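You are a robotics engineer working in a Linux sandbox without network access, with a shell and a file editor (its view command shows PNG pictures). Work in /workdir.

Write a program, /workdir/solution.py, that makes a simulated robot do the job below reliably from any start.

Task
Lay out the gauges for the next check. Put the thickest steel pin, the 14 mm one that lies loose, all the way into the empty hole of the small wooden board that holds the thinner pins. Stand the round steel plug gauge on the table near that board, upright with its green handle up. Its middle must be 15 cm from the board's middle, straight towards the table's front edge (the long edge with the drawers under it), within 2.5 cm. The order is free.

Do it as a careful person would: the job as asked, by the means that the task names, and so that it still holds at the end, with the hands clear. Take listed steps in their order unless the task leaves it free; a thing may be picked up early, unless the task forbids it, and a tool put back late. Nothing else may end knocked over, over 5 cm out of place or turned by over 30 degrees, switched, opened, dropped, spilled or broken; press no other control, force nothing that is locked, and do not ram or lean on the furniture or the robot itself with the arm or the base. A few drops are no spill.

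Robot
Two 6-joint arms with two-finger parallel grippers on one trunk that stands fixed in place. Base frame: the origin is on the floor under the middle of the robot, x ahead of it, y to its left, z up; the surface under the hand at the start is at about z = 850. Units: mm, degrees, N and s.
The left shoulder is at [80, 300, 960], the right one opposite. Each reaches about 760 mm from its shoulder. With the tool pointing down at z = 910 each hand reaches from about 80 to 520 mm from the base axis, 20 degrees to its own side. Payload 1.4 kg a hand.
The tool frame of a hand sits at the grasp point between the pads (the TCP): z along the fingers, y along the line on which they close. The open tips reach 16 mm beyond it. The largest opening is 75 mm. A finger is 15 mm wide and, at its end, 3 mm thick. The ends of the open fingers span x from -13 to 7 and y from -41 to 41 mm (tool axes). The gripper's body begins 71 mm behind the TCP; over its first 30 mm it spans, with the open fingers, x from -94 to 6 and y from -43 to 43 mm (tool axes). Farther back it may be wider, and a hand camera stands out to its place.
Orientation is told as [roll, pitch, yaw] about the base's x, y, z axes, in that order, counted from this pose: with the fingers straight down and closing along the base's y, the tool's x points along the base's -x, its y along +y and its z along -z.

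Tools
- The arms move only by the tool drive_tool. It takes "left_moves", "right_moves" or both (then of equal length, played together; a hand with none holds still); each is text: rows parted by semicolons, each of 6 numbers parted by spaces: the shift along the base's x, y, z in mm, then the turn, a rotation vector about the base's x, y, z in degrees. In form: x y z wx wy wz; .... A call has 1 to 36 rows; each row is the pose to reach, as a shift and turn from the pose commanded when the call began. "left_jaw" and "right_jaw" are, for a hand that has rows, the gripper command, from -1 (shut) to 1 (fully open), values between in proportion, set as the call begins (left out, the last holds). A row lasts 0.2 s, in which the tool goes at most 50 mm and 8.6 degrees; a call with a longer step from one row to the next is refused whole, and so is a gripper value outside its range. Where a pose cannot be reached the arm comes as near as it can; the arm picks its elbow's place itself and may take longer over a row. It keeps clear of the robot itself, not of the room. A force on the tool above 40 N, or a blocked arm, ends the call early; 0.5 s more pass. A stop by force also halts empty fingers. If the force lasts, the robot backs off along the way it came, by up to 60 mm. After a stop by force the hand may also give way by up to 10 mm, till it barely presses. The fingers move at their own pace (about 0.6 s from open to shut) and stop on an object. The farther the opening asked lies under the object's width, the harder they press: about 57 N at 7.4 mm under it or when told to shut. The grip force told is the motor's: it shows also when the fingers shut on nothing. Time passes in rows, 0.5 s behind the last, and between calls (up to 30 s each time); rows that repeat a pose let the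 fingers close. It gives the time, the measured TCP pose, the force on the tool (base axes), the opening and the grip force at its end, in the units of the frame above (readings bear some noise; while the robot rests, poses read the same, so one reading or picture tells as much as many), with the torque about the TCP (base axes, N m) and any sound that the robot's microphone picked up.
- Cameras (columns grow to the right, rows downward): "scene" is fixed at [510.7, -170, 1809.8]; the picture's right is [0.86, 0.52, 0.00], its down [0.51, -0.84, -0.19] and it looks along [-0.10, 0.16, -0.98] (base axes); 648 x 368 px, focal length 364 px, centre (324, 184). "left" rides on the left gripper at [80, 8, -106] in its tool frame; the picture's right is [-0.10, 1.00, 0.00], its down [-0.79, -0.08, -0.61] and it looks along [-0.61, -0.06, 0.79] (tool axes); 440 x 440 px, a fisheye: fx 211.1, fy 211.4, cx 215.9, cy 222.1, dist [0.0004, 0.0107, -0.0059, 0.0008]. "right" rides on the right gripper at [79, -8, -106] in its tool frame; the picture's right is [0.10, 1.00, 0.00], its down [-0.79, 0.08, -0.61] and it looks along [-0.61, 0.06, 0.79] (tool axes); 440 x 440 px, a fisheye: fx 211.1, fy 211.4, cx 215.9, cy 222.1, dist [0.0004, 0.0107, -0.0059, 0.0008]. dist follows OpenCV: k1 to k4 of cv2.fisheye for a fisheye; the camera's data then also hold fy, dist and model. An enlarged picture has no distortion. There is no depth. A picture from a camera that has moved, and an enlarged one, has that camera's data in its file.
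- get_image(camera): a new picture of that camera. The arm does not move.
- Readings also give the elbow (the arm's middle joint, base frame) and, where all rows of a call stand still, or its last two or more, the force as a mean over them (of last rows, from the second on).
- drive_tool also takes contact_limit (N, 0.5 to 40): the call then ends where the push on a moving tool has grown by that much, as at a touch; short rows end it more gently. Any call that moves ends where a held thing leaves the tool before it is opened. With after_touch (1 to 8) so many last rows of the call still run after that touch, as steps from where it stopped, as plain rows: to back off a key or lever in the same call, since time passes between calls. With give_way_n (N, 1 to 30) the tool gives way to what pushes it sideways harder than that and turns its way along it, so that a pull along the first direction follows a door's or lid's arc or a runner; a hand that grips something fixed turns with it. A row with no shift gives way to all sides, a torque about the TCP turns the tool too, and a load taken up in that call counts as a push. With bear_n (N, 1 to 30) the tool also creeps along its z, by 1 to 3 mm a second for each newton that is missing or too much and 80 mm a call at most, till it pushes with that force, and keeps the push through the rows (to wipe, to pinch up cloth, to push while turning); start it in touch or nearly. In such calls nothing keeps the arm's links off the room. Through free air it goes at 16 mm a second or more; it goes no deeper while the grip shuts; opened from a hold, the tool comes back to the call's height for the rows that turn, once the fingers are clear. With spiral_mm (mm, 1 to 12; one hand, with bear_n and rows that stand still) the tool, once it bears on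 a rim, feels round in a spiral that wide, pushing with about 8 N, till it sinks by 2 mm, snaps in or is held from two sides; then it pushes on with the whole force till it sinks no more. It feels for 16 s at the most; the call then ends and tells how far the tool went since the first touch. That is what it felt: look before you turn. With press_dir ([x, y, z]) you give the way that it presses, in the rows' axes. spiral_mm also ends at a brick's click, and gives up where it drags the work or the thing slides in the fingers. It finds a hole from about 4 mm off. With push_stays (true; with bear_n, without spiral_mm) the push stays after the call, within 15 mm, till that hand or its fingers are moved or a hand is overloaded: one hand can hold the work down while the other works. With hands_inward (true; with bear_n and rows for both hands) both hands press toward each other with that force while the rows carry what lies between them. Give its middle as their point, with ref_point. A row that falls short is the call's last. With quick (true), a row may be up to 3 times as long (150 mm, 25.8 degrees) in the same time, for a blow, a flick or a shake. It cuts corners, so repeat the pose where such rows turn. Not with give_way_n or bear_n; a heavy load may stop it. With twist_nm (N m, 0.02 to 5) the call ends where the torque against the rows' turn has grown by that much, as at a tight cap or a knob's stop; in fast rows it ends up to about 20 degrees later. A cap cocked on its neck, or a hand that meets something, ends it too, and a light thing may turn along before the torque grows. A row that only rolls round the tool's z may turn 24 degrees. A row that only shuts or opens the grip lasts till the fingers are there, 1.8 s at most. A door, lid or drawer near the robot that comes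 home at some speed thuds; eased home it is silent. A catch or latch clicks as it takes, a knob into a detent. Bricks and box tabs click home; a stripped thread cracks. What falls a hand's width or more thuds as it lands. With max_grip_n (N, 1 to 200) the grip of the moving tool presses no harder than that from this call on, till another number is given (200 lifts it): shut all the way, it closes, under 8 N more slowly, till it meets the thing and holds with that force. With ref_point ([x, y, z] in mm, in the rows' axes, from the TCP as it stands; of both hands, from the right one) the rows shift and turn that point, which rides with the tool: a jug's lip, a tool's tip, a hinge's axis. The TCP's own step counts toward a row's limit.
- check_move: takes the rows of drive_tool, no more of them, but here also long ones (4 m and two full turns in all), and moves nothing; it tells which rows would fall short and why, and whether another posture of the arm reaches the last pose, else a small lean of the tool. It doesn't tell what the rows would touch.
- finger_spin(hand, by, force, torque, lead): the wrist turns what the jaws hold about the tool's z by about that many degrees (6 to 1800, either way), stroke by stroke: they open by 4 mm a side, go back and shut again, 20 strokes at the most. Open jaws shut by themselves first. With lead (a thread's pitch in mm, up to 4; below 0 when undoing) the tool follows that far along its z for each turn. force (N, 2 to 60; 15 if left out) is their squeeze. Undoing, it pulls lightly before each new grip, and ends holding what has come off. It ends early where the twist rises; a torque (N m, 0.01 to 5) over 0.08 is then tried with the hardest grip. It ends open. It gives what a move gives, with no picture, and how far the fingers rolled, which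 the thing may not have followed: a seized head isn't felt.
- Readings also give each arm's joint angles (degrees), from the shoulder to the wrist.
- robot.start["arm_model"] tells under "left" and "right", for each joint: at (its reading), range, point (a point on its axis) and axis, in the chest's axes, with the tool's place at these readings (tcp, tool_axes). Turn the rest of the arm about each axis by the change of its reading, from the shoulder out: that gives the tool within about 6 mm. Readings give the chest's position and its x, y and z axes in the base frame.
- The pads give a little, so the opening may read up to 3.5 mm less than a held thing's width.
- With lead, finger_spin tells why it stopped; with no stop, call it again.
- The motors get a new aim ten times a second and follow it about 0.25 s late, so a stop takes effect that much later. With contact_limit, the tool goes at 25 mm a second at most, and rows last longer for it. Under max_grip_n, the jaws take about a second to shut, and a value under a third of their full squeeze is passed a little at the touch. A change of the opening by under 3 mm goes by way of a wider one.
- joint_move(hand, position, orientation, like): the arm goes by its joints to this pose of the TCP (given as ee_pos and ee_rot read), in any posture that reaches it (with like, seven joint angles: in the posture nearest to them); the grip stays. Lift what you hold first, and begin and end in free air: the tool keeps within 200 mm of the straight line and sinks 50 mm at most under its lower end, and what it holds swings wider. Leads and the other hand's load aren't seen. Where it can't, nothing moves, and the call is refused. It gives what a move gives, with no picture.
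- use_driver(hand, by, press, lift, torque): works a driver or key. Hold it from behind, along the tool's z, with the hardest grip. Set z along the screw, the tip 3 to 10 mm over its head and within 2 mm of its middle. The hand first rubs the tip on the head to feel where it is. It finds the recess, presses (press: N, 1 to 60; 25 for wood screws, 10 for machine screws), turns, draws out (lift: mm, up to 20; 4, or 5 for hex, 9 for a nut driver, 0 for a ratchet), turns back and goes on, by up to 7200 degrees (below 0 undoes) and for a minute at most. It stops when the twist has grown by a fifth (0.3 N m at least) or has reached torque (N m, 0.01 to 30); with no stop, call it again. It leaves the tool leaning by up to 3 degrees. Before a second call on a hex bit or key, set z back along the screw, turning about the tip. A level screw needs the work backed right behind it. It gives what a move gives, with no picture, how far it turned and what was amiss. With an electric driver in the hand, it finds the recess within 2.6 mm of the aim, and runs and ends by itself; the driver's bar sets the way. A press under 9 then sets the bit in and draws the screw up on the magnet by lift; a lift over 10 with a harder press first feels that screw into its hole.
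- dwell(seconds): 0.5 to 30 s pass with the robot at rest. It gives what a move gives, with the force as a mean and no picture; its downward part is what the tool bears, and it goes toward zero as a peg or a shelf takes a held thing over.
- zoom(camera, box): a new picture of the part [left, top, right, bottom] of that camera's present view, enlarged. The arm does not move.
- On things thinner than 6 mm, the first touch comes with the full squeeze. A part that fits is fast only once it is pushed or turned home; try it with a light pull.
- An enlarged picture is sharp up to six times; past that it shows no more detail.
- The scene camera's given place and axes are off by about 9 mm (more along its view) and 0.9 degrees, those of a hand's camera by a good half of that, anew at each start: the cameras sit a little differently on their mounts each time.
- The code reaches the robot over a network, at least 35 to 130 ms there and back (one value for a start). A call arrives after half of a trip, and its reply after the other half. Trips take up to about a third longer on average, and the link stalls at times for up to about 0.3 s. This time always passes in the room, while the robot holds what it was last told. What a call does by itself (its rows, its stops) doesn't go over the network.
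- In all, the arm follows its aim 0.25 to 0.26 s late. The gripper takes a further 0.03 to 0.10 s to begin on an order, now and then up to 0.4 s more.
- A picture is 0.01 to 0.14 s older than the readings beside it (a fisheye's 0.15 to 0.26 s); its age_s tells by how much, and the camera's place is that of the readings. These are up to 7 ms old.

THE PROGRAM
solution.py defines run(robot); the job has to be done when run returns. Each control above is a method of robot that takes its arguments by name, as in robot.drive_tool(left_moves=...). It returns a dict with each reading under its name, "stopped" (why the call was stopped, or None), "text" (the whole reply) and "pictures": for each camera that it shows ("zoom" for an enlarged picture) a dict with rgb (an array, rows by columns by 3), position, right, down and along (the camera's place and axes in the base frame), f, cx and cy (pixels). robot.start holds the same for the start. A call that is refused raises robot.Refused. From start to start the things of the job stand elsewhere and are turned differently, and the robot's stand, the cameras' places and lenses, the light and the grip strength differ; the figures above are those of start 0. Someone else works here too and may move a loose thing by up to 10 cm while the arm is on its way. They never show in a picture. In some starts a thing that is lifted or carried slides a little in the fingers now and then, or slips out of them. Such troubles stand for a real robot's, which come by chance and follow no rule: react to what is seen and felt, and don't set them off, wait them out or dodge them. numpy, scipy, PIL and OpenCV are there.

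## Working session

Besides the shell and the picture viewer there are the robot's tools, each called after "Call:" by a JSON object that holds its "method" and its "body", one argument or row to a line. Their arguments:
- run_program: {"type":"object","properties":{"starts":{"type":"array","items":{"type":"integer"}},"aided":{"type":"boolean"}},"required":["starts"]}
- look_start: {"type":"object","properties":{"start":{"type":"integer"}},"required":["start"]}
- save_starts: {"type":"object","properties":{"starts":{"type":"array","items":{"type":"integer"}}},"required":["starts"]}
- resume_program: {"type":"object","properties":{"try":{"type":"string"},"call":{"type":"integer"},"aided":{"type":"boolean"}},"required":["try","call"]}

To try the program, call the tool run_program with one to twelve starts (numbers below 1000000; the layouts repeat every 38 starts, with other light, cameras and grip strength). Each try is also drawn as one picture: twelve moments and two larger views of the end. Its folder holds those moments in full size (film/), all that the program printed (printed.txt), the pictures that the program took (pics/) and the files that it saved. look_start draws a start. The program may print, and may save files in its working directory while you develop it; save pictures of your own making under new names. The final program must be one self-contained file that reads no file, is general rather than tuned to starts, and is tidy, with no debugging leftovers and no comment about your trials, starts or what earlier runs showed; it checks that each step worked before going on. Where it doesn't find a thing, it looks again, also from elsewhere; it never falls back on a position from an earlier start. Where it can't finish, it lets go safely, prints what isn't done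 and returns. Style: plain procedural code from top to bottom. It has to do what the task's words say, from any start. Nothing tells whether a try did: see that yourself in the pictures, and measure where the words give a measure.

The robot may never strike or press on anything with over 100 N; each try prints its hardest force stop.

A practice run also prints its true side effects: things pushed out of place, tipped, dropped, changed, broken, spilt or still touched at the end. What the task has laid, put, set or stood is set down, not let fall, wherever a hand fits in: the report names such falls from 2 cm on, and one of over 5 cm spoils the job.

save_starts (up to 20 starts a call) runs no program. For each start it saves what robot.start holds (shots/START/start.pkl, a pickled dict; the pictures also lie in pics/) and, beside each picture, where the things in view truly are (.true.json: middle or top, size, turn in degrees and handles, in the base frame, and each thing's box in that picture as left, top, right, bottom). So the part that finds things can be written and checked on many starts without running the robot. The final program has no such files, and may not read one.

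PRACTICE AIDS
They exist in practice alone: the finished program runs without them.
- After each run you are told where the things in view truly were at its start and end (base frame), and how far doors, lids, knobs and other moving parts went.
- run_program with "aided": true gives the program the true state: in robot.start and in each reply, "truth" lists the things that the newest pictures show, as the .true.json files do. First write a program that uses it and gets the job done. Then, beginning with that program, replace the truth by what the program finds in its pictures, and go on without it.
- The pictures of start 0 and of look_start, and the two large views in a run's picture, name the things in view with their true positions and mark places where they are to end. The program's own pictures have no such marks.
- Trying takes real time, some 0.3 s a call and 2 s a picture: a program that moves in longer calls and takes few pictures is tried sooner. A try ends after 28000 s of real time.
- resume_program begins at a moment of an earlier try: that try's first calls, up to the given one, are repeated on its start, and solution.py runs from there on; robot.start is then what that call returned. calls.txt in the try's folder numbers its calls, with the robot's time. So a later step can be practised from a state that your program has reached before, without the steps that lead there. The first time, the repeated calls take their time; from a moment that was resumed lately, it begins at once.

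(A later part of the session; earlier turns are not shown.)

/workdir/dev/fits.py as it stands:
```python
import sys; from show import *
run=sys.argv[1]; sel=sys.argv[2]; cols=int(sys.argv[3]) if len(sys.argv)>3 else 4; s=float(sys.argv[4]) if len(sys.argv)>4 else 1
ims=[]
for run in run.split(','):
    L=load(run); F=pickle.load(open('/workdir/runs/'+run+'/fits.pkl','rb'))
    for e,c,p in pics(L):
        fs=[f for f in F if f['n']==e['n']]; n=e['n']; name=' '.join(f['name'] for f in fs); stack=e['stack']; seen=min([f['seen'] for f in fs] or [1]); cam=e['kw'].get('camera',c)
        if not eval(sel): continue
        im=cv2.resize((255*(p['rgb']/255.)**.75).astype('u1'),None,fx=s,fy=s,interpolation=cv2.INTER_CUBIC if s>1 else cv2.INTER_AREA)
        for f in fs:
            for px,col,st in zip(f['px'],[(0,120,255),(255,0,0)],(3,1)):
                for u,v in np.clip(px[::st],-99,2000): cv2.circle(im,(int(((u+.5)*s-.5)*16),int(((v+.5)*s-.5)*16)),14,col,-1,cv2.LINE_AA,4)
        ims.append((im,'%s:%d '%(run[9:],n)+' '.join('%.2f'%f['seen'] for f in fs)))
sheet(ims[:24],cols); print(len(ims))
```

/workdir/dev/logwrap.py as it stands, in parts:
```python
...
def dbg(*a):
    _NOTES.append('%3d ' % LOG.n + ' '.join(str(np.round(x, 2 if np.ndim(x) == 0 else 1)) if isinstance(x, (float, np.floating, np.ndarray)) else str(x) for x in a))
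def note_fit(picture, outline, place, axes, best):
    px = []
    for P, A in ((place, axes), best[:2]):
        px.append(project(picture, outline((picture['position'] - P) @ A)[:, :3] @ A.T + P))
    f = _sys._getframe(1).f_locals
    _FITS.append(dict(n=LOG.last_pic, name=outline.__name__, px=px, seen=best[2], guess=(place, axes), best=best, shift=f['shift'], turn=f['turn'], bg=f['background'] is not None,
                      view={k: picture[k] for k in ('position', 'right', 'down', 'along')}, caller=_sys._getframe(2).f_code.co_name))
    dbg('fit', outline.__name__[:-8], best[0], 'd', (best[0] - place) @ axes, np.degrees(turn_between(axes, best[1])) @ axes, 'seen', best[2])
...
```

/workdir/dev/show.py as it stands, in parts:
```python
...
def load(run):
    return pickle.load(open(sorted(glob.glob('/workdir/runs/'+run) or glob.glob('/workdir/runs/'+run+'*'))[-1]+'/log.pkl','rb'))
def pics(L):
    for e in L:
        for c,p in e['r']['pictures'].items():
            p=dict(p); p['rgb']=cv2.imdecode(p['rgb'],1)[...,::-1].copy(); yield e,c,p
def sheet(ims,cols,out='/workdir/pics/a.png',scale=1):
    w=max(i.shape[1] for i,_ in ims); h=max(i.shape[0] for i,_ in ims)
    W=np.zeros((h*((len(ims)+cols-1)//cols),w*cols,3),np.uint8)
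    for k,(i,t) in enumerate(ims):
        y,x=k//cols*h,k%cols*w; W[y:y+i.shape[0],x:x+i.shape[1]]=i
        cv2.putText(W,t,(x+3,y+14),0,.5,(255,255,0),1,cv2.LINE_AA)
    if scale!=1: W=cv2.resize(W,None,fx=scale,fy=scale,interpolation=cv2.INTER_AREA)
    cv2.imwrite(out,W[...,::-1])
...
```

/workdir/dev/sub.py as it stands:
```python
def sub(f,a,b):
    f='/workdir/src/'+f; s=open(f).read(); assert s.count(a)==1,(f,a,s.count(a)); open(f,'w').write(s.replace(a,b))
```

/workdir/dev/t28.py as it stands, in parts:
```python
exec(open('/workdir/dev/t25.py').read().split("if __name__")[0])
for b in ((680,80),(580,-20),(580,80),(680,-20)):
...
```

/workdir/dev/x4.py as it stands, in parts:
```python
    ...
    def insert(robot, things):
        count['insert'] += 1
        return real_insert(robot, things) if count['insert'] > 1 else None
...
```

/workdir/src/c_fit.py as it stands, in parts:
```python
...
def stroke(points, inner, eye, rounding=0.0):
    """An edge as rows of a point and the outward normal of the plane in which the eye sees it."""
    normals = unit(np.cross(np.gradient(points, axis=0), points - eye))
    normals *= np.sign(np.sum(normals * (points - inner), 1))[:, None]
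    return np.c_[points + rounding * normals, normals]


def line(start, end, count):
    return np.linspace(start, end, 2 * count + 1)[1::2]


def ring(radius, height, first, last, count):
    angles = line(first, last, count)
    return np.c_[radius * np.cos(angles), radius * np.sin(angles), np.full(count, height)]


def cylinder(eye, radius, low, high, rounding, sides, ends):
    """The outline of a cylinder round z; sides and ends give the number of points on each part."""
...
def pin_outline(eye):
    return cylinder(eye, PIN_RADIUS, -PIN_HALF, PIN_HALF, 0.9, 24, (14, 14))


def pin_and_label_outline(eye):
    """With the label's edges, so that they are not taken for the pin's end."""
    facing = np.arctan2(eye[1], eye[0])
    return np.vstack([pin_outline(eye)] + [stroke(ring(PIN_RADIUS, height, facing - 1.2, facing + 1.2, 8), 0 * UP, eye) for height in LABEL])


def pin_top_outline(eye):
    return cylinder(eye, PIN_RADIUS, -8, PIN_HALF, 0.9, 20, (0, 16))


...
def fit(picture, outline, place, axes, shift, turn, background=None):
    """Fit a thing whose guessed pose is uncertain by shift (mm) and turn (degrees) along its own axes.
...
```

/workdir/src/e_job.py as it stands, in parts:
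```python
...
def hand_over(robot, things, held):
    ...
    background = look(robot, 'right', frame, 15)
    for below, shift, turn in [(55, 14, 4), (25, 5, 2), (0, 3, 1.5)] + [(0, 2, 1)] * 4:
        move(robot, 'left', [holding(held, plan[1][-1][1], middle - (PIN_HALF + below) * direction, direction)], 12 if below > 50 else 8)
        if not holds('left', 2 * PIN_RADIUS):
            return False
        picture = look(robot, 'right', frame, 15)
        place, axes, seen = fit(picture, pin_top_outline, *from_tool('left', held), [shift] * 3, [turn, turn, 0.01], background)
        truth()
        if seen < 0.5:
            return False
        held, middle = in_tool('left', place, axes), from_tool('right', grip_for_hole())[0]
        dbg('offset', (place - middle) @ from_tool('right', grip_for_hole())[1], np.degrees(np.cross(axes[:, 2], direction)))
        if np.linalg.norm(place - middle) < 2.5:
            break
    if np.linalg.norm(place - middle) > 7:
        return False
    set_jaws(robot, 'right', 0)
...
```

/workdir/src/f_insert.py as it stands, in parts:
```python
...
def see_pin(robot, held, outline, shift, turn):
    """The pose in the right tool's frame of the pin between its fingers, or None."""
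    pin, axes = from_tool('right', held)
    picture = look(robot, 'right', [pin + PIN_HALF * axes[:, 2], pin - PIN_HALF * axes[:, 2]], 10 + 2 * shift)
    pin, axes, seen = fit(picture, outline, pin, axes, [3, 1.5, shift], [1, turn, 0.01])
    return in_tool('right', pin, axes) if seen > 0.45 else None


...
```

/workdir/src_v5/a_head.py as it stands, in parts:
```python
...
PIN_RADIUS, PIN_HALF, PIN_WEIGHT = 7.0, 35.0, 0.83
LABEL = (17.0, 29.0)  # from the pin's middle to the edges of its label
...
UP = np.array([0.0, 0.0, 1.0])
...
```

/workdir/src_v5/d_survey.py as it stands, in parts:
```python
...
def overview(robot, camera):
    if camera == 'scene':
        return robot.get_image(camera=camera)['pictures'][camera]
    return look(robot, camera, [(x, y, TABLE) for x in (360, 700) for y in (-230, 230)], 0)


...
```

View /workdir/runs/031_start2035/film.png

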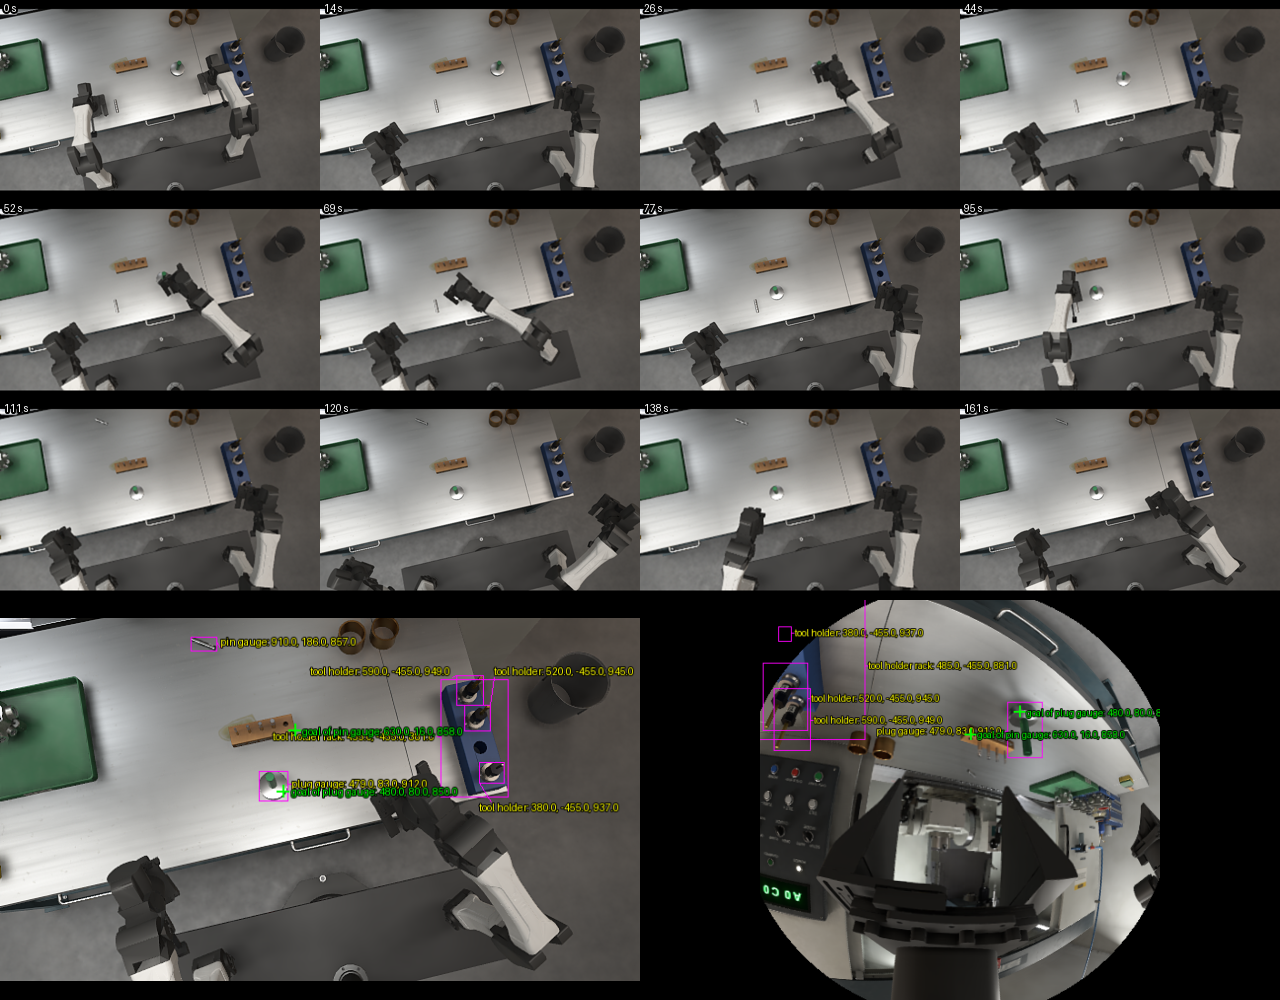

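```bash
cd /workdir; cat > dev/t33.py <<'E'
import glob,pickle,numpy as np,collections
np.set_printoptions(precision=0,suppress=True,linewidth=200)
C=collections.Counter(); n=0
for d in sorted(glob.glob('/workdir/runs/0[23]*')):
    try: L=pickle.load(open(d+'/log.pkl','rb'))
    except Exception: continue
    n+=1
    for i,e in enumerate(L):
        s=e['r'].get('stopped') or ''
        if 'held thing left' in s:
            hand='left' if 'left hand' in s else 'right'; who=[x for x in e['stack'] if x in('move_plug','pick_pin','hand_over','insert_pin','lay_pin')]
            C[who[0] if who else '?',hand]+=1
            if who and who[0]!='move_plug' and who[0]!='pick_pin':
                nxt=[t for f in L[i+1:i+5] for t in f['r'].get('truth') or [] if t['name']=='pin gauge' and t['size'][0]==14]
                print(d[14:],e['n'],who[0],hand,s[:18],np.array(e['r'][hand+'_ee_pos']),np.array(e['r'][hand+'_ee_rot']),'thud' in e['r']['text'],'->',nxt and nxt[0]['centre'])
print(n,C)
E
python3 dev/t33.py; python3 - <<'E'
import pickle
L=pickle.load(open('/workdir/runs/031_start2035/log.pkl','rb'))
print(L[64]['kw']); print(L[64]['r']['text'][:900])
E
```

```text
021_start20 104 hand_over left stopped in row 26  [408.  14. 972.] [-31. -50.  -6.] True -> [110.0, -122.0, 53.0]
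021_start23 117 lay_pin right stopped in row 8 ( [512. -31. 972.] [ -1.  27. 148.] True -> [604.0, -83.0, 857.0]
021_start23 186 lay_pin right stopped in row 2 ( [512. -84. 901.] [ -1. -21.  26.] False -> [538.0, -83.0, 857.0]
024_start2 86 hand_over left stopped in row 7 ( [536.  99. 956.] [  1. -24. -58.] False -> [547.0, 77.0, 857.0]
024_start4 71 hand_over left stopped in row 9 ( [417. 164. 952.] [ -2. -14.  -6.] False -> [433.0, 156.0, 857.0]
024_start4 89 hand_over left stopped in row 9 ( [416. 167. 953.] [ -3. -16.  -5.] False -> [425.0, 157.0, 857.0]
024_start9 77 hand_over left stopped in row 8 ( [410. 199. 968.] [ 1. -8. -8.] False -> [432.0, 205.0, 857.0]
029_start20 145 hand_over left stopped in row 7 ( [372. 160. 946.] [ 0. -9. -8.] False -> [391.0, 155.0, 857.0]
029_start20 169 hand_over left stopped in row 9 ( [373. 170. 947.] [ -1. -13. -18.] False -> [377.0, 159.0, 857.0]
029_start20 190 hand_over left stopped in row 1 ( [434. 252. 955.] [  0. -80. -57.] False -> [504.0, 118.0, 857.0]
029_start20 211 hand_over left stopped in row 3 ( [488. 191. 986.] [-21.  48.  77.] True -> [532.0, 49.0, 857.0]
029_start25 107 hand_over left stopped in row 27  [435. 251. 958.] [ -1. -80. -56.] True -> [462.0, 171.0, 857.0]
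029_start3 135 hand_over left stopped in row 9 ( [396. -29. 948.] [ -3. -10. -35.] False -> [389.0, -42.0, 857.0]
029_start3 155 hand_over left stopped in row 8 ( [377. -14. 951.] [ -3.  -6. -33.] False -> [385.0, -42.0, 857.0]
031_start2003 62 hand_over left stopped in row 9 ( [468. 158. 959.] [-10. -11.   2.] False -> [497.0, 149.0, 857.0]
031_start2035 64 hand_over left stopped in row 29  [513. 292. 995.] [-31.  41.  64.] True -> [910.0, 186.0, 857.0]
54 Counter({('move_plug', 'right'): 18, ('hand_over', 'left'): 14, ('pick_pin', 'left'): 5, ('lay_pin', 'right'): 2})
{'left_moves': '1.58 -0.39 11.43 -0.08 -0.33 0.00; 1.39 -0.34 20.01 -0.08 -0.33 0.00; 1.17 -0.29 29.32 -0.08 -0.33 -0.00; 0.92 -0.23 38.79 -0.06 -0.25 -0.00; 1.24 1.02 48.61 -0.66 -0.32 0.03; 3.32 6.65 46.90 -4.57 -0.17 0.94; 6.46 12.37 49.50 -8.77 -0.28 1.89; 9.74 18.39 52.25 -13.18 -0.40 2.89; 13.13 24.68 52.48 -17.73 -0.14 3.99; 18.22 31.20 53.00 -22.49 -0.06 5.13; 23.99 38.11 58.60 -27.42 -0.75 6.13; 25.20 45.04 61.88 -32.46 -0.24 7.46; 28.77 52.21 65.17 -37.60 -0.30 8.68; 31.57 57.28 67.74 -40.85 0.94 12.12; 33.43 60.88 69.34 -42.30 3.16 16.87; 35.32 64.50 70.96 -43.70 5.40 21.66; 37.23 68.13 72.58 -45.05 7.65 26.45; 39.14 71.75 74.19 -46.33 9.90 31.22; 41.05 75.34 75.78 -47.55 12.14 35.95; 42.94 78.89 77.34 -48.70 14.36 40.62; 44.81 82.38 78.87 -49.78 16.54 45.20; 46.63 85.79 80.36 -50.78 18.68 49.67; 45.80 88.31 78.14 -51.54 21.72 54.44; 47.56 91.49 79.51 -52.35 23.74 58.64; 49.59 94.65 82.79 -53.20 25.22 62.46; 52.09 97.87 88.66 -54.16 25.92 65.75; 53.54 100.63 89.86 -54.79 27.69 69.39; 54.90 103.22 90.99 -55.36 29.36 72.81; 56.18 105.63 92.04 -55.85 30.93 76.01; 57.35 107.88 93.01 -56.29 32.39 78.98; 58.44 109.94 93.91 -56.66 33.74 81.72; 59.42 111.82 94.72 -56.99 34.97 84.21'}
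time: 104.8
left_ee_pos: [513.4, 292.5, 994.9]
left_ee_rot: [-30.7, 41.2, 64.0]
left_ft_force: [-1.4, -1.0, -1.0]
left_ft_torque: [-0.03, 0.01, 0.0]
left_finger_gap: 0.0
left_grip_force: 39.8
left_joint angles: [-18.4, 45.3, 0.0, 58.1, 79.4, 40.4, 56.1]
left_elbow: [256.9, 365.9, 1146.0]
right_ee_pos: [300.0, -372.8, 1093.0]
right_ee_rot: [2.6, -35.4, -17.6]
right_ft_force: [1.6, -0.4, -0.1]
right_ft_torque: [-0.01, -0.01, -0.02]
right_finger_gap: 75.0
right_grip_force: 0.1
right_joint angles: [-18.9, -22.1, 0.0, 100.1, 66.7, 86.6, -1.1]
right_elbow: [-15.1, -273.8, 1205.0]
left joints allow a turn about the tool's z of: [60.0, -60.0]
chest position: [-0.0, 0.0, 959.9]
chest axes: [[1.0, 0.0, 0.0], [0.0, 1.0, 0.0], [0.0, 0.0, 1.0]]
heard: thud
stopped in row 29 (left hand): the held thing left the tool; the commanded pose is now the measured one
```

```bash
cd /workdir; awk '$1>=42 && $1<=68' runs/031_start2047/notes.txt | cut -c1-170 | grep -v "TRUE"; awk '$1<=31' runs/031_start2029/notes.txt | cut -c1-170; cd dev; python3 fits.py 031_start2047,031_start2029 "(run[-1]=='7' and 50<n<66 and fs) or (run[-1]=='9' and 7<n<16)" 5 0.8
```

```text
 42 jaws left 13.0
 43 move left [509.1 196.3 901.4] miss [-1.6  1.6  0. ] [0.2 0.2 0.4]
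 44 move left [518.5 307.7 992.8] miss [0.2 0.9 4.6] [-0.4 -0.2  0.3]
 45 move right [ 520.  210. 1045.] miss [-1.1  1.7 -6. ] [-0.5  0.3  0.2]
 48 move left [531.2 273.  971.7] miss [-0.3 -0.2  0.8] [ 0.   0.1 -0.1]
 50 fit pin_top [ 545.5  280.4 1010.7] d [23.  32.3  6. ] [ 1.   2.2 -0. ] seen 0.83
 50 offset [ 37.3  11.8 -49.9] [-0.4 -1.9 -1.3]
 51 move left [515.  230.4 970.2] miss [-0.5  0.7  0.7] [-0.3  0.1 -0.2]
 53 fit pin_top [ 530.5  234.7 1006.9] d [ 1.2 -3.8 -1.7] [ 0.3  0.1 -0. ] seen 0.73
 53 offset [ -1.6  -5.  -26.8] [-0.6 -0.2 -0.2]
 54 move left [510.  218.9 994.2] miss [-1.7  0.2  0.6] [-0.   0.2  0.1]
 56 fit pin_top [ 528.3  229.1 1027. ] d [ 1.5  1.9 -6.3] [-0.5 -0.3  0. ] seen 0.68
 56 offset [ 2.8 -1.2 -6.7] [0.3 0.5 0.4]
 57 move left [508.1 214.1 998.3] miss [-0.9 -0.1 -3. ] [ 0.4  0.8 -0. ]
 59 fit pin_top [ 523.7  222.8 1036.7] d [-1.2 -0.2  2.9] [ 0.  -0.1  0. ] seen 0.51
 59 offset [0.6 1.2 5.4] [0.3 0.7 0.5]
 60 move left [509.4 216.2 996.3] miss [-0.8 -0.4 -6.9] [ 0.   1.1 -0.1]
 62 fit pin_top [ 524.3  222.9 1039.5] d [-0.7 -1.3  1.9] [-0.1 -0.2  0. ] seen 0.54
 62 offset [2.2 1.3 7.4] [-0.   0.8  0.6]
 63 move left [509.7 218.6 995.9] miss [-1.   0.8 -1.1] [-0.1  0.2  0.1]
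 65 fit pin_top [ 525.7  224.1 1032.6] d [ 0.1 -0.2 -0.5] [-0.2 -0.2  0. ] seen 0.5
 66 move right [ 300. -370. 1090.] miss [-0.2 -0.   3.3] [-0.4 -0.5 -0.3]
 66 LAY left [488.4 260.2 866.7]
 67 move left [488.4 260.2 896.7] miss [-0.4  0.   4.2] [-0.2  0.1  0.2]
 68 move left [488.4 260.2 854.7] miss [  0.1  -0.9 -10.3] [-0.2  0.4 -0. ]
  2 fit  [391.6 296.4 888.2] d [ 5.6 -5.2 -1.2] [ 0. -0. -0.] seen 0.94
  4 fit  [ 388.  -299.2  891.6] d [ 7.4  0.5 -6. ] [-0.  0.  0.] seen 0.92
  5 move left [ 300.  370. 1090.] miss [ 1.4  0.2 -0.3] [-0.2 -0.   0.1]
  6 move right [ 300. -370. 1090.] miss [ 1.6  0.3 -0.2] [ 0.2 -0.   0.1]
  7 TRUE pin [435.0, 150.0, 857.0] yaw -90.0 tilt 90; plug [553.0, -247.0, 912.0] yaw -66.0 tilt 0
  8 fit board_and_hole [ 825.9 -310.7  878.8] d [ 1.9  4.3 -1.2] [0.1 0.  4.3] seen 0.17
  9 fit board_and_hole [715.8 178.5 880. ] d [0. 0. 0.] [0. 0. 0.] seen 0.0
  9 SURVEY scene
 10 move left [ 220.  480. 1140.] miss [-1.1 -0.2  0.2] [ 0.3 -0.2 -0. ]
 11 move right [ 220. -480. 1140.] miss [ 0.1 -0.3  1.5] [-0.4 -0.2  0.2]
 12 TRUE pin [435.0, 150.0, 857.0] yaw -90.0 tilt 90; plug [553.0, -247.0, 912.0] yaw -66.0 tilt 0
 13 fit board_and_hole [ 831.2 -311.4  879.8] d [ 7.2  3.6 -0.2] [ 0.  -0.   4.1] seen 0.19
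 14 fit board_and_hole [716.2 178.3 880. ] d [0. 0. 0.] [0. 0. 0.] seen 0.0
 14 SURVEY scene
 15 move right [ 300. -370. 1090.] miss [-1.9 -0.8  1.2] [-0.3 -0.3 -0.6]
 16 move left [ 330.  170. 1150.] miss [-1.4 -1.4  1.1] [ 0.3 -0.2 -0.4]
 18 TRUE pin [435.0, 150.0, 857.0] yaw -90.0 tilt 90; plug [553.0, -247.0, 912.0] yaw -66.0 tilt 0; board [630.0, 30.0, 865.0] yaw -90.0 tilt 0
 20 fit board_and_hole [ 813.6 -286.7  892.7] d [-5.4  1.3 12.7] [-1.3 -1.  -2. ] seen 0.23
 22 fit board_and_hole [636.5  35.3 880.5] d [-2.   3.3  0.5] [-0.4  0.7 -0.1] seen 0.92
 22 level left [ 0.   0.  -3.2] [-0.5  0.6 -0.4]
 26 fit plug [ 569.3 -241.1  850.8] d [ 2.5 -2.   0.8] [-0.5 -0.7  0. ] seen 0.76
 28 fit pin [439.8 152.3 857.6] d [-15.7   0.6   1.8] [ 0.1  1.3 -0. ] seen 0.91
 30 LABEL -0.01 [-1. -0.  0.]
 30 SURVEY left board [639.73  37.34 880.  ] plug [ 569.31 -241.11  850.8 ] edge [340.    37.34 850.  ] out [-1.   -0.03 -0.  ] pin [439.82 152.3  857.63]
 30 ROUND 23 plug off [  79.5 -273.9    0.8] spot [489.8  32.8 850. ]
 31 move right [ 494.8 -249.7 1032.8] miss [0.2 0.5 0.6] [-0.3 -0.2  0.1]
10
```

View /workdir/pics/a.png

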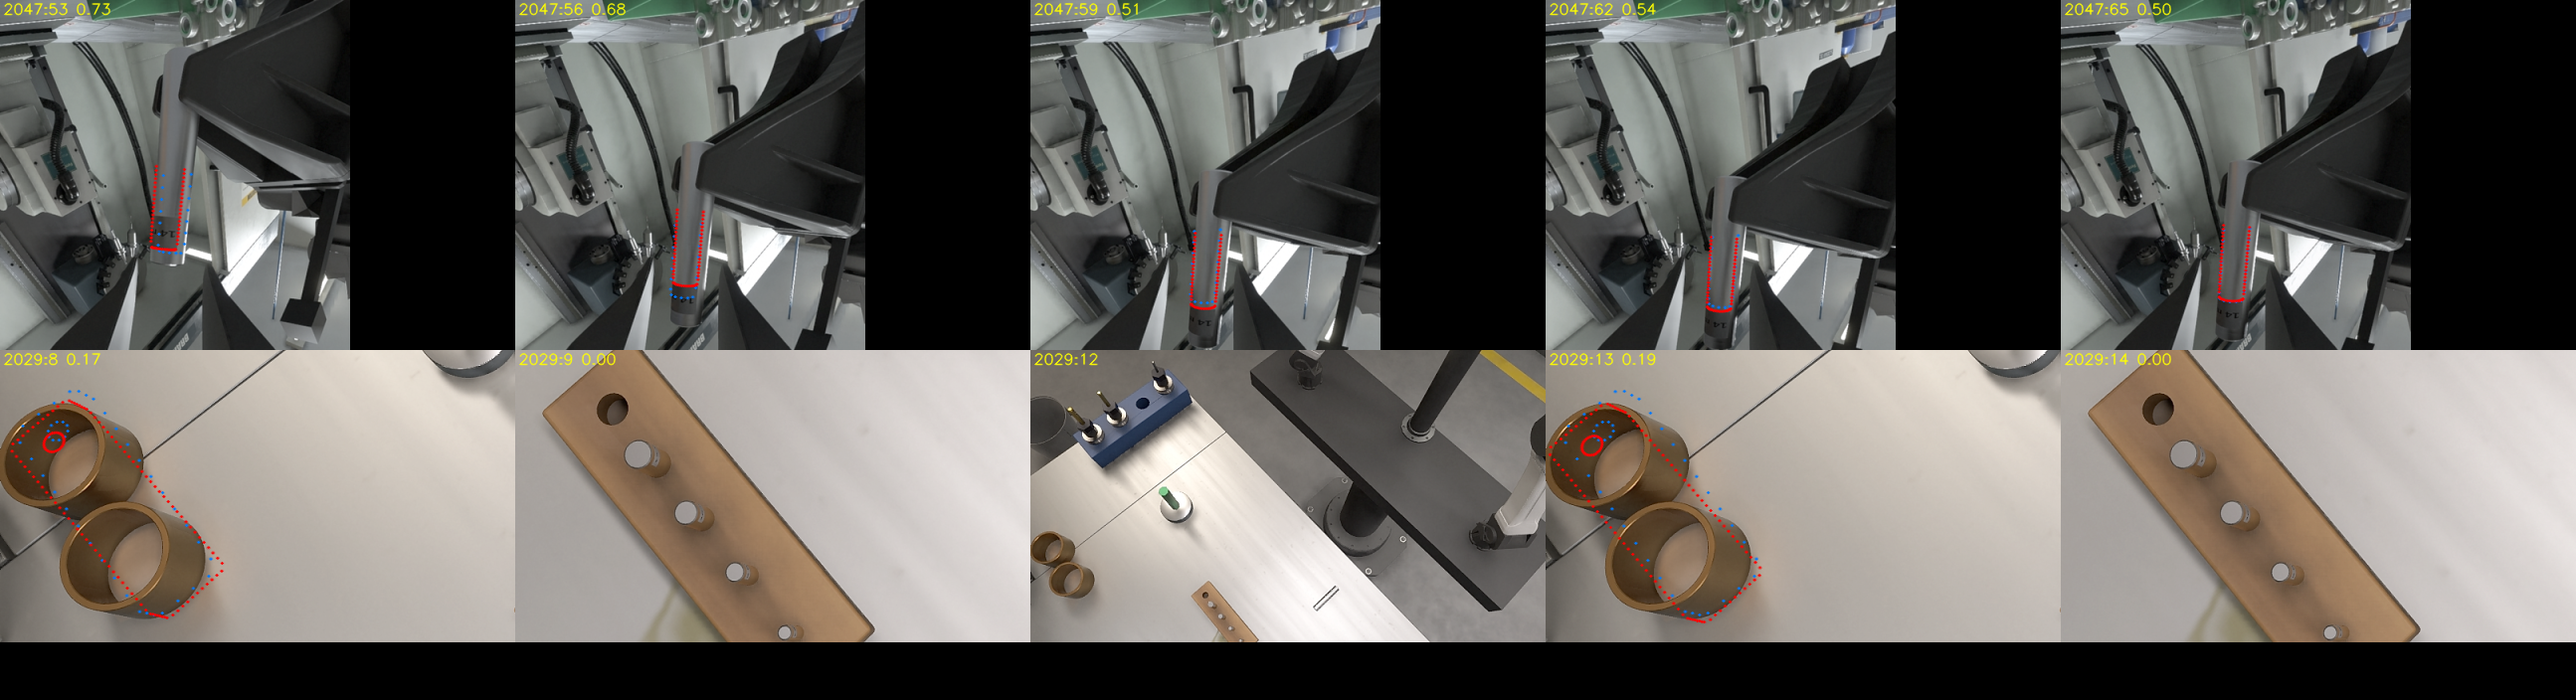

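```bash
cd /workdir; cat > dev/t34.py <<'E'
import glob,pickle,sys,cv2,numpy as np
g={}
exec(''.join(open(f).read() for f in sorted(glob.glob('/workdir/src/[a-f]_*.py')))+'\ndef dbg(*a):pass\ndef note_fit(*a):pass\n',g); globals().update({k:v for k,v in g.items() if k[0]!='_'})
np.set_printoptions(precision=1,suppress=True,linewidth=200)
def label(eye):
    facing = np.arctan2(eye[1], eye[0])
    return [stroke(ring(PIN_RADIUS, height, facing - 1.2, facing + 1.2, 8), 0 * UP, eye) for height in LABEL]
def top_label(eye): return np.vstack([pin_top_outline(eye)]+label(eye))
def pic(e):
    p=dict(e['r']['pictures']['zoom']); p['rgb']=cv2.imdecode(p['rgb'],1)[...,::-1].copy(); return p
for d in sorted(sum((glob.glob('/workdir/runs/'+r) for r in sys.argv[1].split(',')),[])):
    F=pickle.load(open(d+'/fits.pkl','rb')); L=pickle.load(open(d+'/log.pkl','rb')); by={e['n']:e for e in L}
    out=[]
    for f in F:
        if f['caller']=='hand_over':
            if f['shift'][0]==14: bg=pic(by[f['n']-3])
            p=pic(by[f['n']]); p.update(f['view']); s='%d/%d:%d'%(f['n'],f['shift'][0],100*f['best'][2])
            for o in (top_label,pin_and_label_outline):
                b=fit(p,o,*f['guess'],f['shift'],f['turn'],bg); dd=(b[0]-f['best'][0])@b[1]
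                s+=' %d'%(100*b[2])+('(%.0f,%.0f)'%(np.hypot(*dd[:2]),dd[2]) if np.linalg.norm(dd)>1.5 else '')
            out.append(s)
    print(d[14:],' | '.join(out))
E
(python3 dev/t34.py "031*,027*" > /tmp/o1 &  python3 dev/t34.py "030*,029*" > /tmp/o2; wait); cat /tmp/o1 /tmp/o2
```

```text
027_start0 
027_start11 89/14:76 77 70 | 92/5:76 73 67(2,0) | 95/3:79 77 63(2,0) | 98/2:81 78 64
027_start34 50/14:89 85 82 | 53/5:83 81 77 | 56/3:65 68 66 | 59/2:65 70 67(2,-0)
027_start7 138/14:84 79 71(2,0) | 141/5:78 75 69 | 144/3:72 70 67 | 147/2:74 68 67 | 150/2:71 72 68 | 153/2:81 74 68 | 156/2:77 74 71
031_start2003 88/14:85 77 65 | 91/5:81 76 72 | 94/3:73 68 64(1,1)
031_start2011 62/14:82 79 71 | 65/5:77 74 73 | 68/3:82 77 69(2,0)
031_start2022 57/14:79 72(0,12) 66(0,12) | 60/5:82 79 70(2,0) | 63/3:94 86 72(2,1) | 66/2:94 89 73 | 69/2:96 88 66
031_start2029 129/14:86 74 62(2,1) | 132/5:73 72 71(2,0) | 135/3:88 86 72(2,0)
031_start2035 
031_start2047 50/14:83 76(33,2) 69(30,2) | 53/5:73 61 60(2,0) | 56/3:67 55(5,14) 44(2,6) | 59/2:51 40 38 | 62/2:54 42 36(2,-1) | 65/2:49 41 37 | 95/14:85 80(4,0) 68(8,0) | 98/5:78 75 73(3,-0) | 101/3:88 74 66 | 104/2:84 76 68 | 107/2:83 79 67 | 110/2:80 74 66
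029_start11 60/14:91 73 59 | 63/5:86 67 64 | 66/3:89 69 61 | 69/2:83 64 56 | 109/14:76 59 65 | 112/5:93 74 65 | 115/3:75 61 56 | 118/2:82 64 59(1,-1)
029_start20 105/14:84 66 55(6,-1) | 108/5:88 74 68 | 111/3:82 65 57 | 262/14:78 59(34,2) 54(5,-0) | 265/5:67 53 52(4,-0) | 268/3:41 33 33 | 303/14:78 62 54(3,-0) | 306/5:75 59 55 | 309/3:70 65 61
029_start25 162/14:93 84 67(4,-0) | 165/5:72 67 66 | 168/3:83 74 70
029_start3 69/14:76 58 48(11,-1) | 72/5:89 66 57(2,0) | 75/3:87 68 60 | 78/2:93 74 61(2,-1) | 81/2:88 69 62
030_start0 70/14:73 58(4,-0) 57(35,-3) | 73/5:86 68 63 | 76/3:73 57 56 | 115/14:74 58 56 | 118/5:76 61 47 | 121/3:81 65 55 | 124/2:82 64 57(2,-1) | 127/2:83 68 55(2,-1) | 130/2:80 66 52(2,-1)
030_start20 70/14:83 65 57(3,-0) | 73/5:94 73 69 | 76/3:89 70 57 | 117/14:76 63 47(7,-1) | 120/5:91 71 64 | 123/3:74 59 55(2,-1) | 126/2:79 63 46(2,-1)
030_start3 49/14:89 71 54(5,-1) | 52/5:85 67 56(3,-1) | 55/3:73 61 54(3,-2) | 58/2:84 68 61(3,-1) | 99/14:82 67 46(9,-1) | 102/5:91 71 69(3,-1) | 105/3:98 78 69(3,-1)
```

```bash
cd /workdir; cat > /tmp/e.py <<'E'
import sys; sys.path.insert(0,'/workdir/dev')
from sub import sub
sub('c_fit.py','''def pin_and_label_outline(eye):
    """With the label's edges, so that they are not taken for the pin's end."""
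    facing = np.arctan2(eye[1], eye[0])
    return np.vstack([pin_outline(eye)] + [stroke(ring(PIN_RADIUS, height, facing - 1.2, facing + 1.2, 8), 0 * UP, eye) for height in LABEL])


def pin_top_outline(eye):
    return cylinder(eye, PIN_RADIUS, -8, PIN_HALF, 0.9, 20, (0, 16))
''','''def label_outline(eye):
    """The label's edges. From close by they belong to the pin's outline, or they would be taken for its end."""
    facing = np.arctan2(eye[1], eye[0])
    return np.vstack([stroke(ring(PIN_RADIUS, height, facing - 1.2, facing + 1.2, 8), np.zeros(3), eye) for height in LABEL])


def pin_and_label_outline(eye):
    return np.vstack([pin_outline(eye), label_outline(eye)])


def pin_top_outline(eye):
    return np.vstack([cylinder(eye, PIN_RADIUS, -8, PIN_HALF, 0.9, 20, (0, 16)), label_outline(eye)])
''')
sub('e_job.py',"if seen < 0.5:","if seen < 0.42:")
sub('f_insert.py',"if seen > 0.45 else None","if seen > 0.4 else None")
E
python3 /tmp/e.py; cat > dev/t35.py <<'E'
import glob,pickle,sys,cv2,numpy as np
g={}
exec(''.join(open(f).read() for f in sorted(glob.glob('/workdir/src/[a-f]_*.py')))+'\ndef dbg(*a):pass\ndef note_fit(*a):pass\n',g); globals().update({k:v for k,v in g.items() if k[0]!='_'})
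def pic(e):
    p=dict(e['r']['pictures']['zoom']); p['rgb']=cv2.imdecode(p['rgb'],1)[...,::-1].copy(); return p
for d in sorted(sum((glob.glob('/workdir/runs/'+r) for r in sys.argv[1].split(',')),[])):
    F=pickle.load(open(d+'/fits.pkl','rb')); L=pickle.load(open(d+'/log.pkl','rb')); by={e['n']:e for e in L}
    out=[]
    for f in F:
        if f['caller']=='see_pin':
            p=pic(by[f['n']]); p.update(f['view']); s='%d/%s:%d'%(f['n'],f['name'][4],100*f['best'][2])
            b=fit(p,pin_top_outline if 'top' in f['name'] else pin_and_label_outline,*f['guess'],f['shift'],f['turn']); dd=(b[0]-f['best'][0])@b[1]
            s+=' %d'%(100*b[2])+('(%.1f,%.1f)'%(np.hypot(*dd[:2]),dd[2]) if np.linalg.norm(dd)>.7 else '')
            out.append(s)
    print(d[14:],' | '.join(out))
E
(python3 dev/t35.py "031*,027*" > /tmp/o1 &  python3 dev/t35.py "030*,029*" > /tmp/o2; wait); cat /tmp/o1 /tmp/o2; cd dev;  python3 fits.py 031_start2047,031_start2003 "'see_pin' in stack and fs" 5 0.8
```

```text
027_start0 
027_start11 104/o:71 68 | 112/o:74 71 | 117/o:78 76 | 122/t:74 70 | 126/t:87 81
027_start34 65/o:85 87 | 73/o:67 67 | 78/o:72 71 | 83/t:71 71 | 89/o:75 74 | 94/t:69 70 | 98/t:90 86
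027_start7 162/o:82 78 | 170/o:67 69 | 175/o:71 70 | 180/t:67 69 | 184/t:85 86
031_start2003 100/o:82 78 | 108/o:71 68 | 113/o:75 70 | 118/t:80 70 | 122/t:89 83
031_start2011 74/o:77 74 | 82/o:69 68 | 87/o:70 68 | 92/t:61 60 | 96/t:74 76
031_start2022 75/o:73 69 | 83/o:74 71 | 88/o:73 74 | 93/t:73 67 | 97/t:96 89
031_start2029 141/o:82 78 | 149/o:69 67 | 154/o:78 78 | 159/t:83 77 | 163/t:95 90
031_start2035 
031_start2047 116/o:79 79 | 124/o:68 66 | 129/o:74 75 | 134/t:81 79 | 138/t:75 77
029_start11 75/o:76 63 | 124/o:80 66 | 132/o:85 70 | 137/o:79 66 | 142/t:78 61 | 146/t:91 76
029_start20 117/o:73 61 | 315/o:82 71 | 323/o:77 65 | 328/o:72 61 | 333/t:66 52 | 337/t:87 73
029_start25 174/o:80 74 | 182/o:67 63 | 187/o:63 61 | 192/t:63 59 | 196/t:83 74
029_start3 87/o:79 65
030_start0 82/o:81 68 | 136/o:76 64 | 144/o:72 59 | 149/o:71 59 | 154/t:75 58 | 158/t:86 67
030_start20 82/o:75 64 | 132/o:69 56(1.5,-0.4) | 140/o:79 66 | 145/o:76 64 | 150/t:77 59 | 154/t:90 72
030_start3 64/o:74 62 | 111/o:80 67 | 119/o:75 62 | 124/o:69 57 | 129/t:82 63 | 133/t:83 67
10
```

View /workdir/pics/a.png

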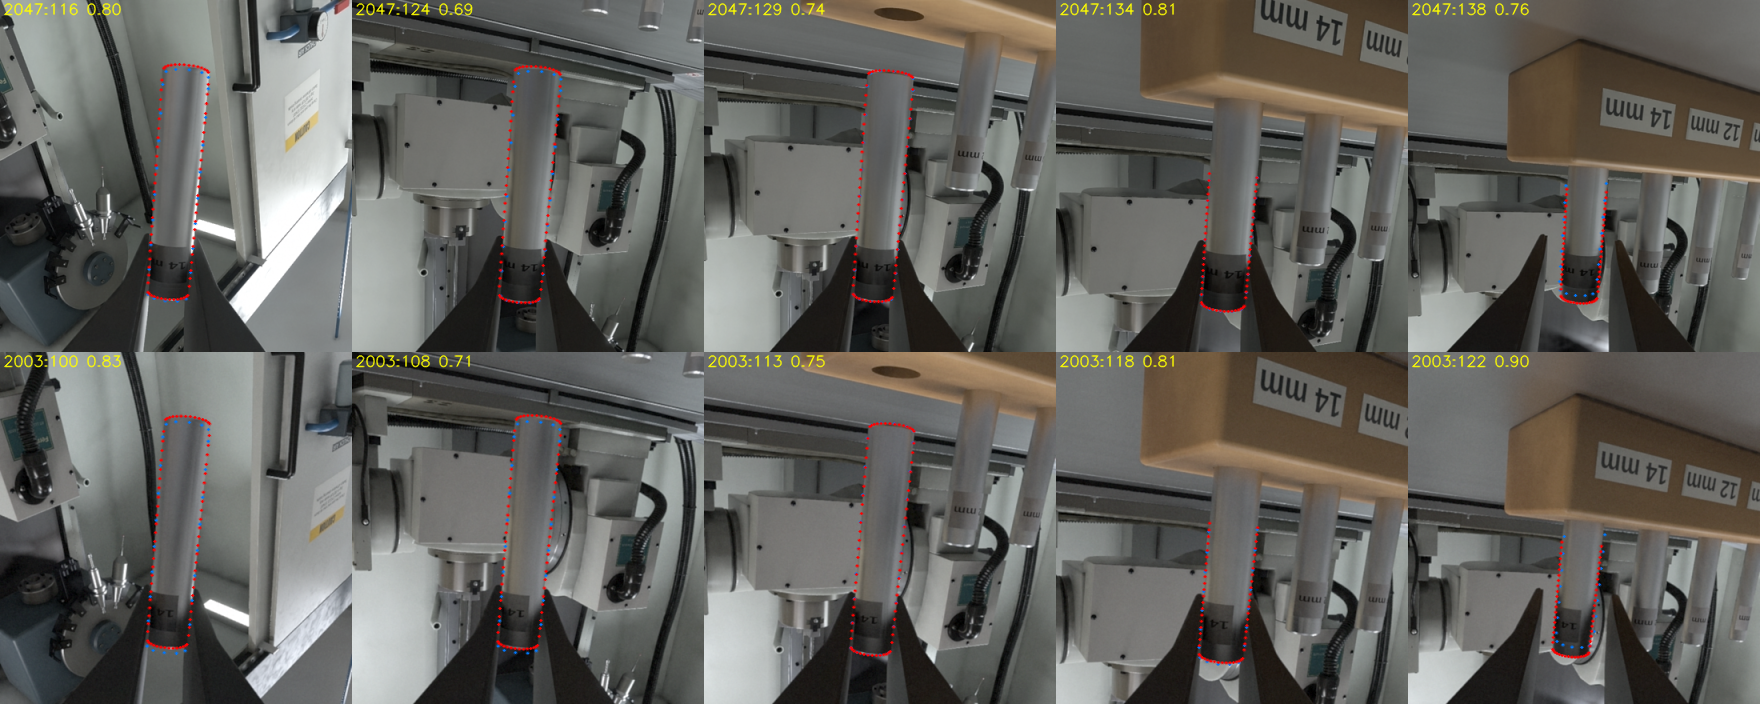

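```bash
cd /workdir; ls shots | head -50 | tr '\n' ' '; cat > dev/t36.py <<'E'
import glob,pickle,sys,cv2,numpy as np
sys.path.insert(0,'/workdir/dev'); from show import *
g={}
exec(''.join(open(f).read() for f in sorted(glob.glob('/workdir/src/[a-f]_*.py')))+'\ndef dbg(*a):pass\ndef note_fit(*a):pass\n',g)
G=np.stack(np.meshgrid(np.arange(1000,220,-2.0),np.arange(800,-600,-2.0),indexing='ij'),-1)
ims=[]
for run in ('030_start20','031_start2035','031_start2003','031_start2047'):
    L=load(run); p=[p for e,c,p in pics(L) if e['name']=='get_image'][0]
    px=g['project'](p,np.dstack([G,np.full(G.shape[:2],850.)])); im=cv2.remap(p['rgb'],px.astype('f4'),None,cv2.INTER_CUBIC)
    for y in range(-500,801,100): cv2.line(im,((800-y)//2,0),((800-y)//2,400),(255,0,0) if y==0 else (90,90,255),1); cv2.putText(im,str(y),((800-y)//2+2,385),0,.35,(255,255,0))
    for x in range(300,1001,100): cv2.line(im,(0,(1000-x)//2),(700,(1000-x)//2),(90,90,255),1); cv2.putText(im,str(x),(670,(1000-x)//2-2),0,.35,(255,255,0))
    ims.append((im,run))
sheet(ims,2)
E
python3 dev/t36.py
```

```text
0 1 10 11 12 13 14 15 16 17 18 19 2 20 21 22 23 24 25 26 27 28 29 3 30 31 32 33 34 35 36 37 4 5 6 7 8 9 
```

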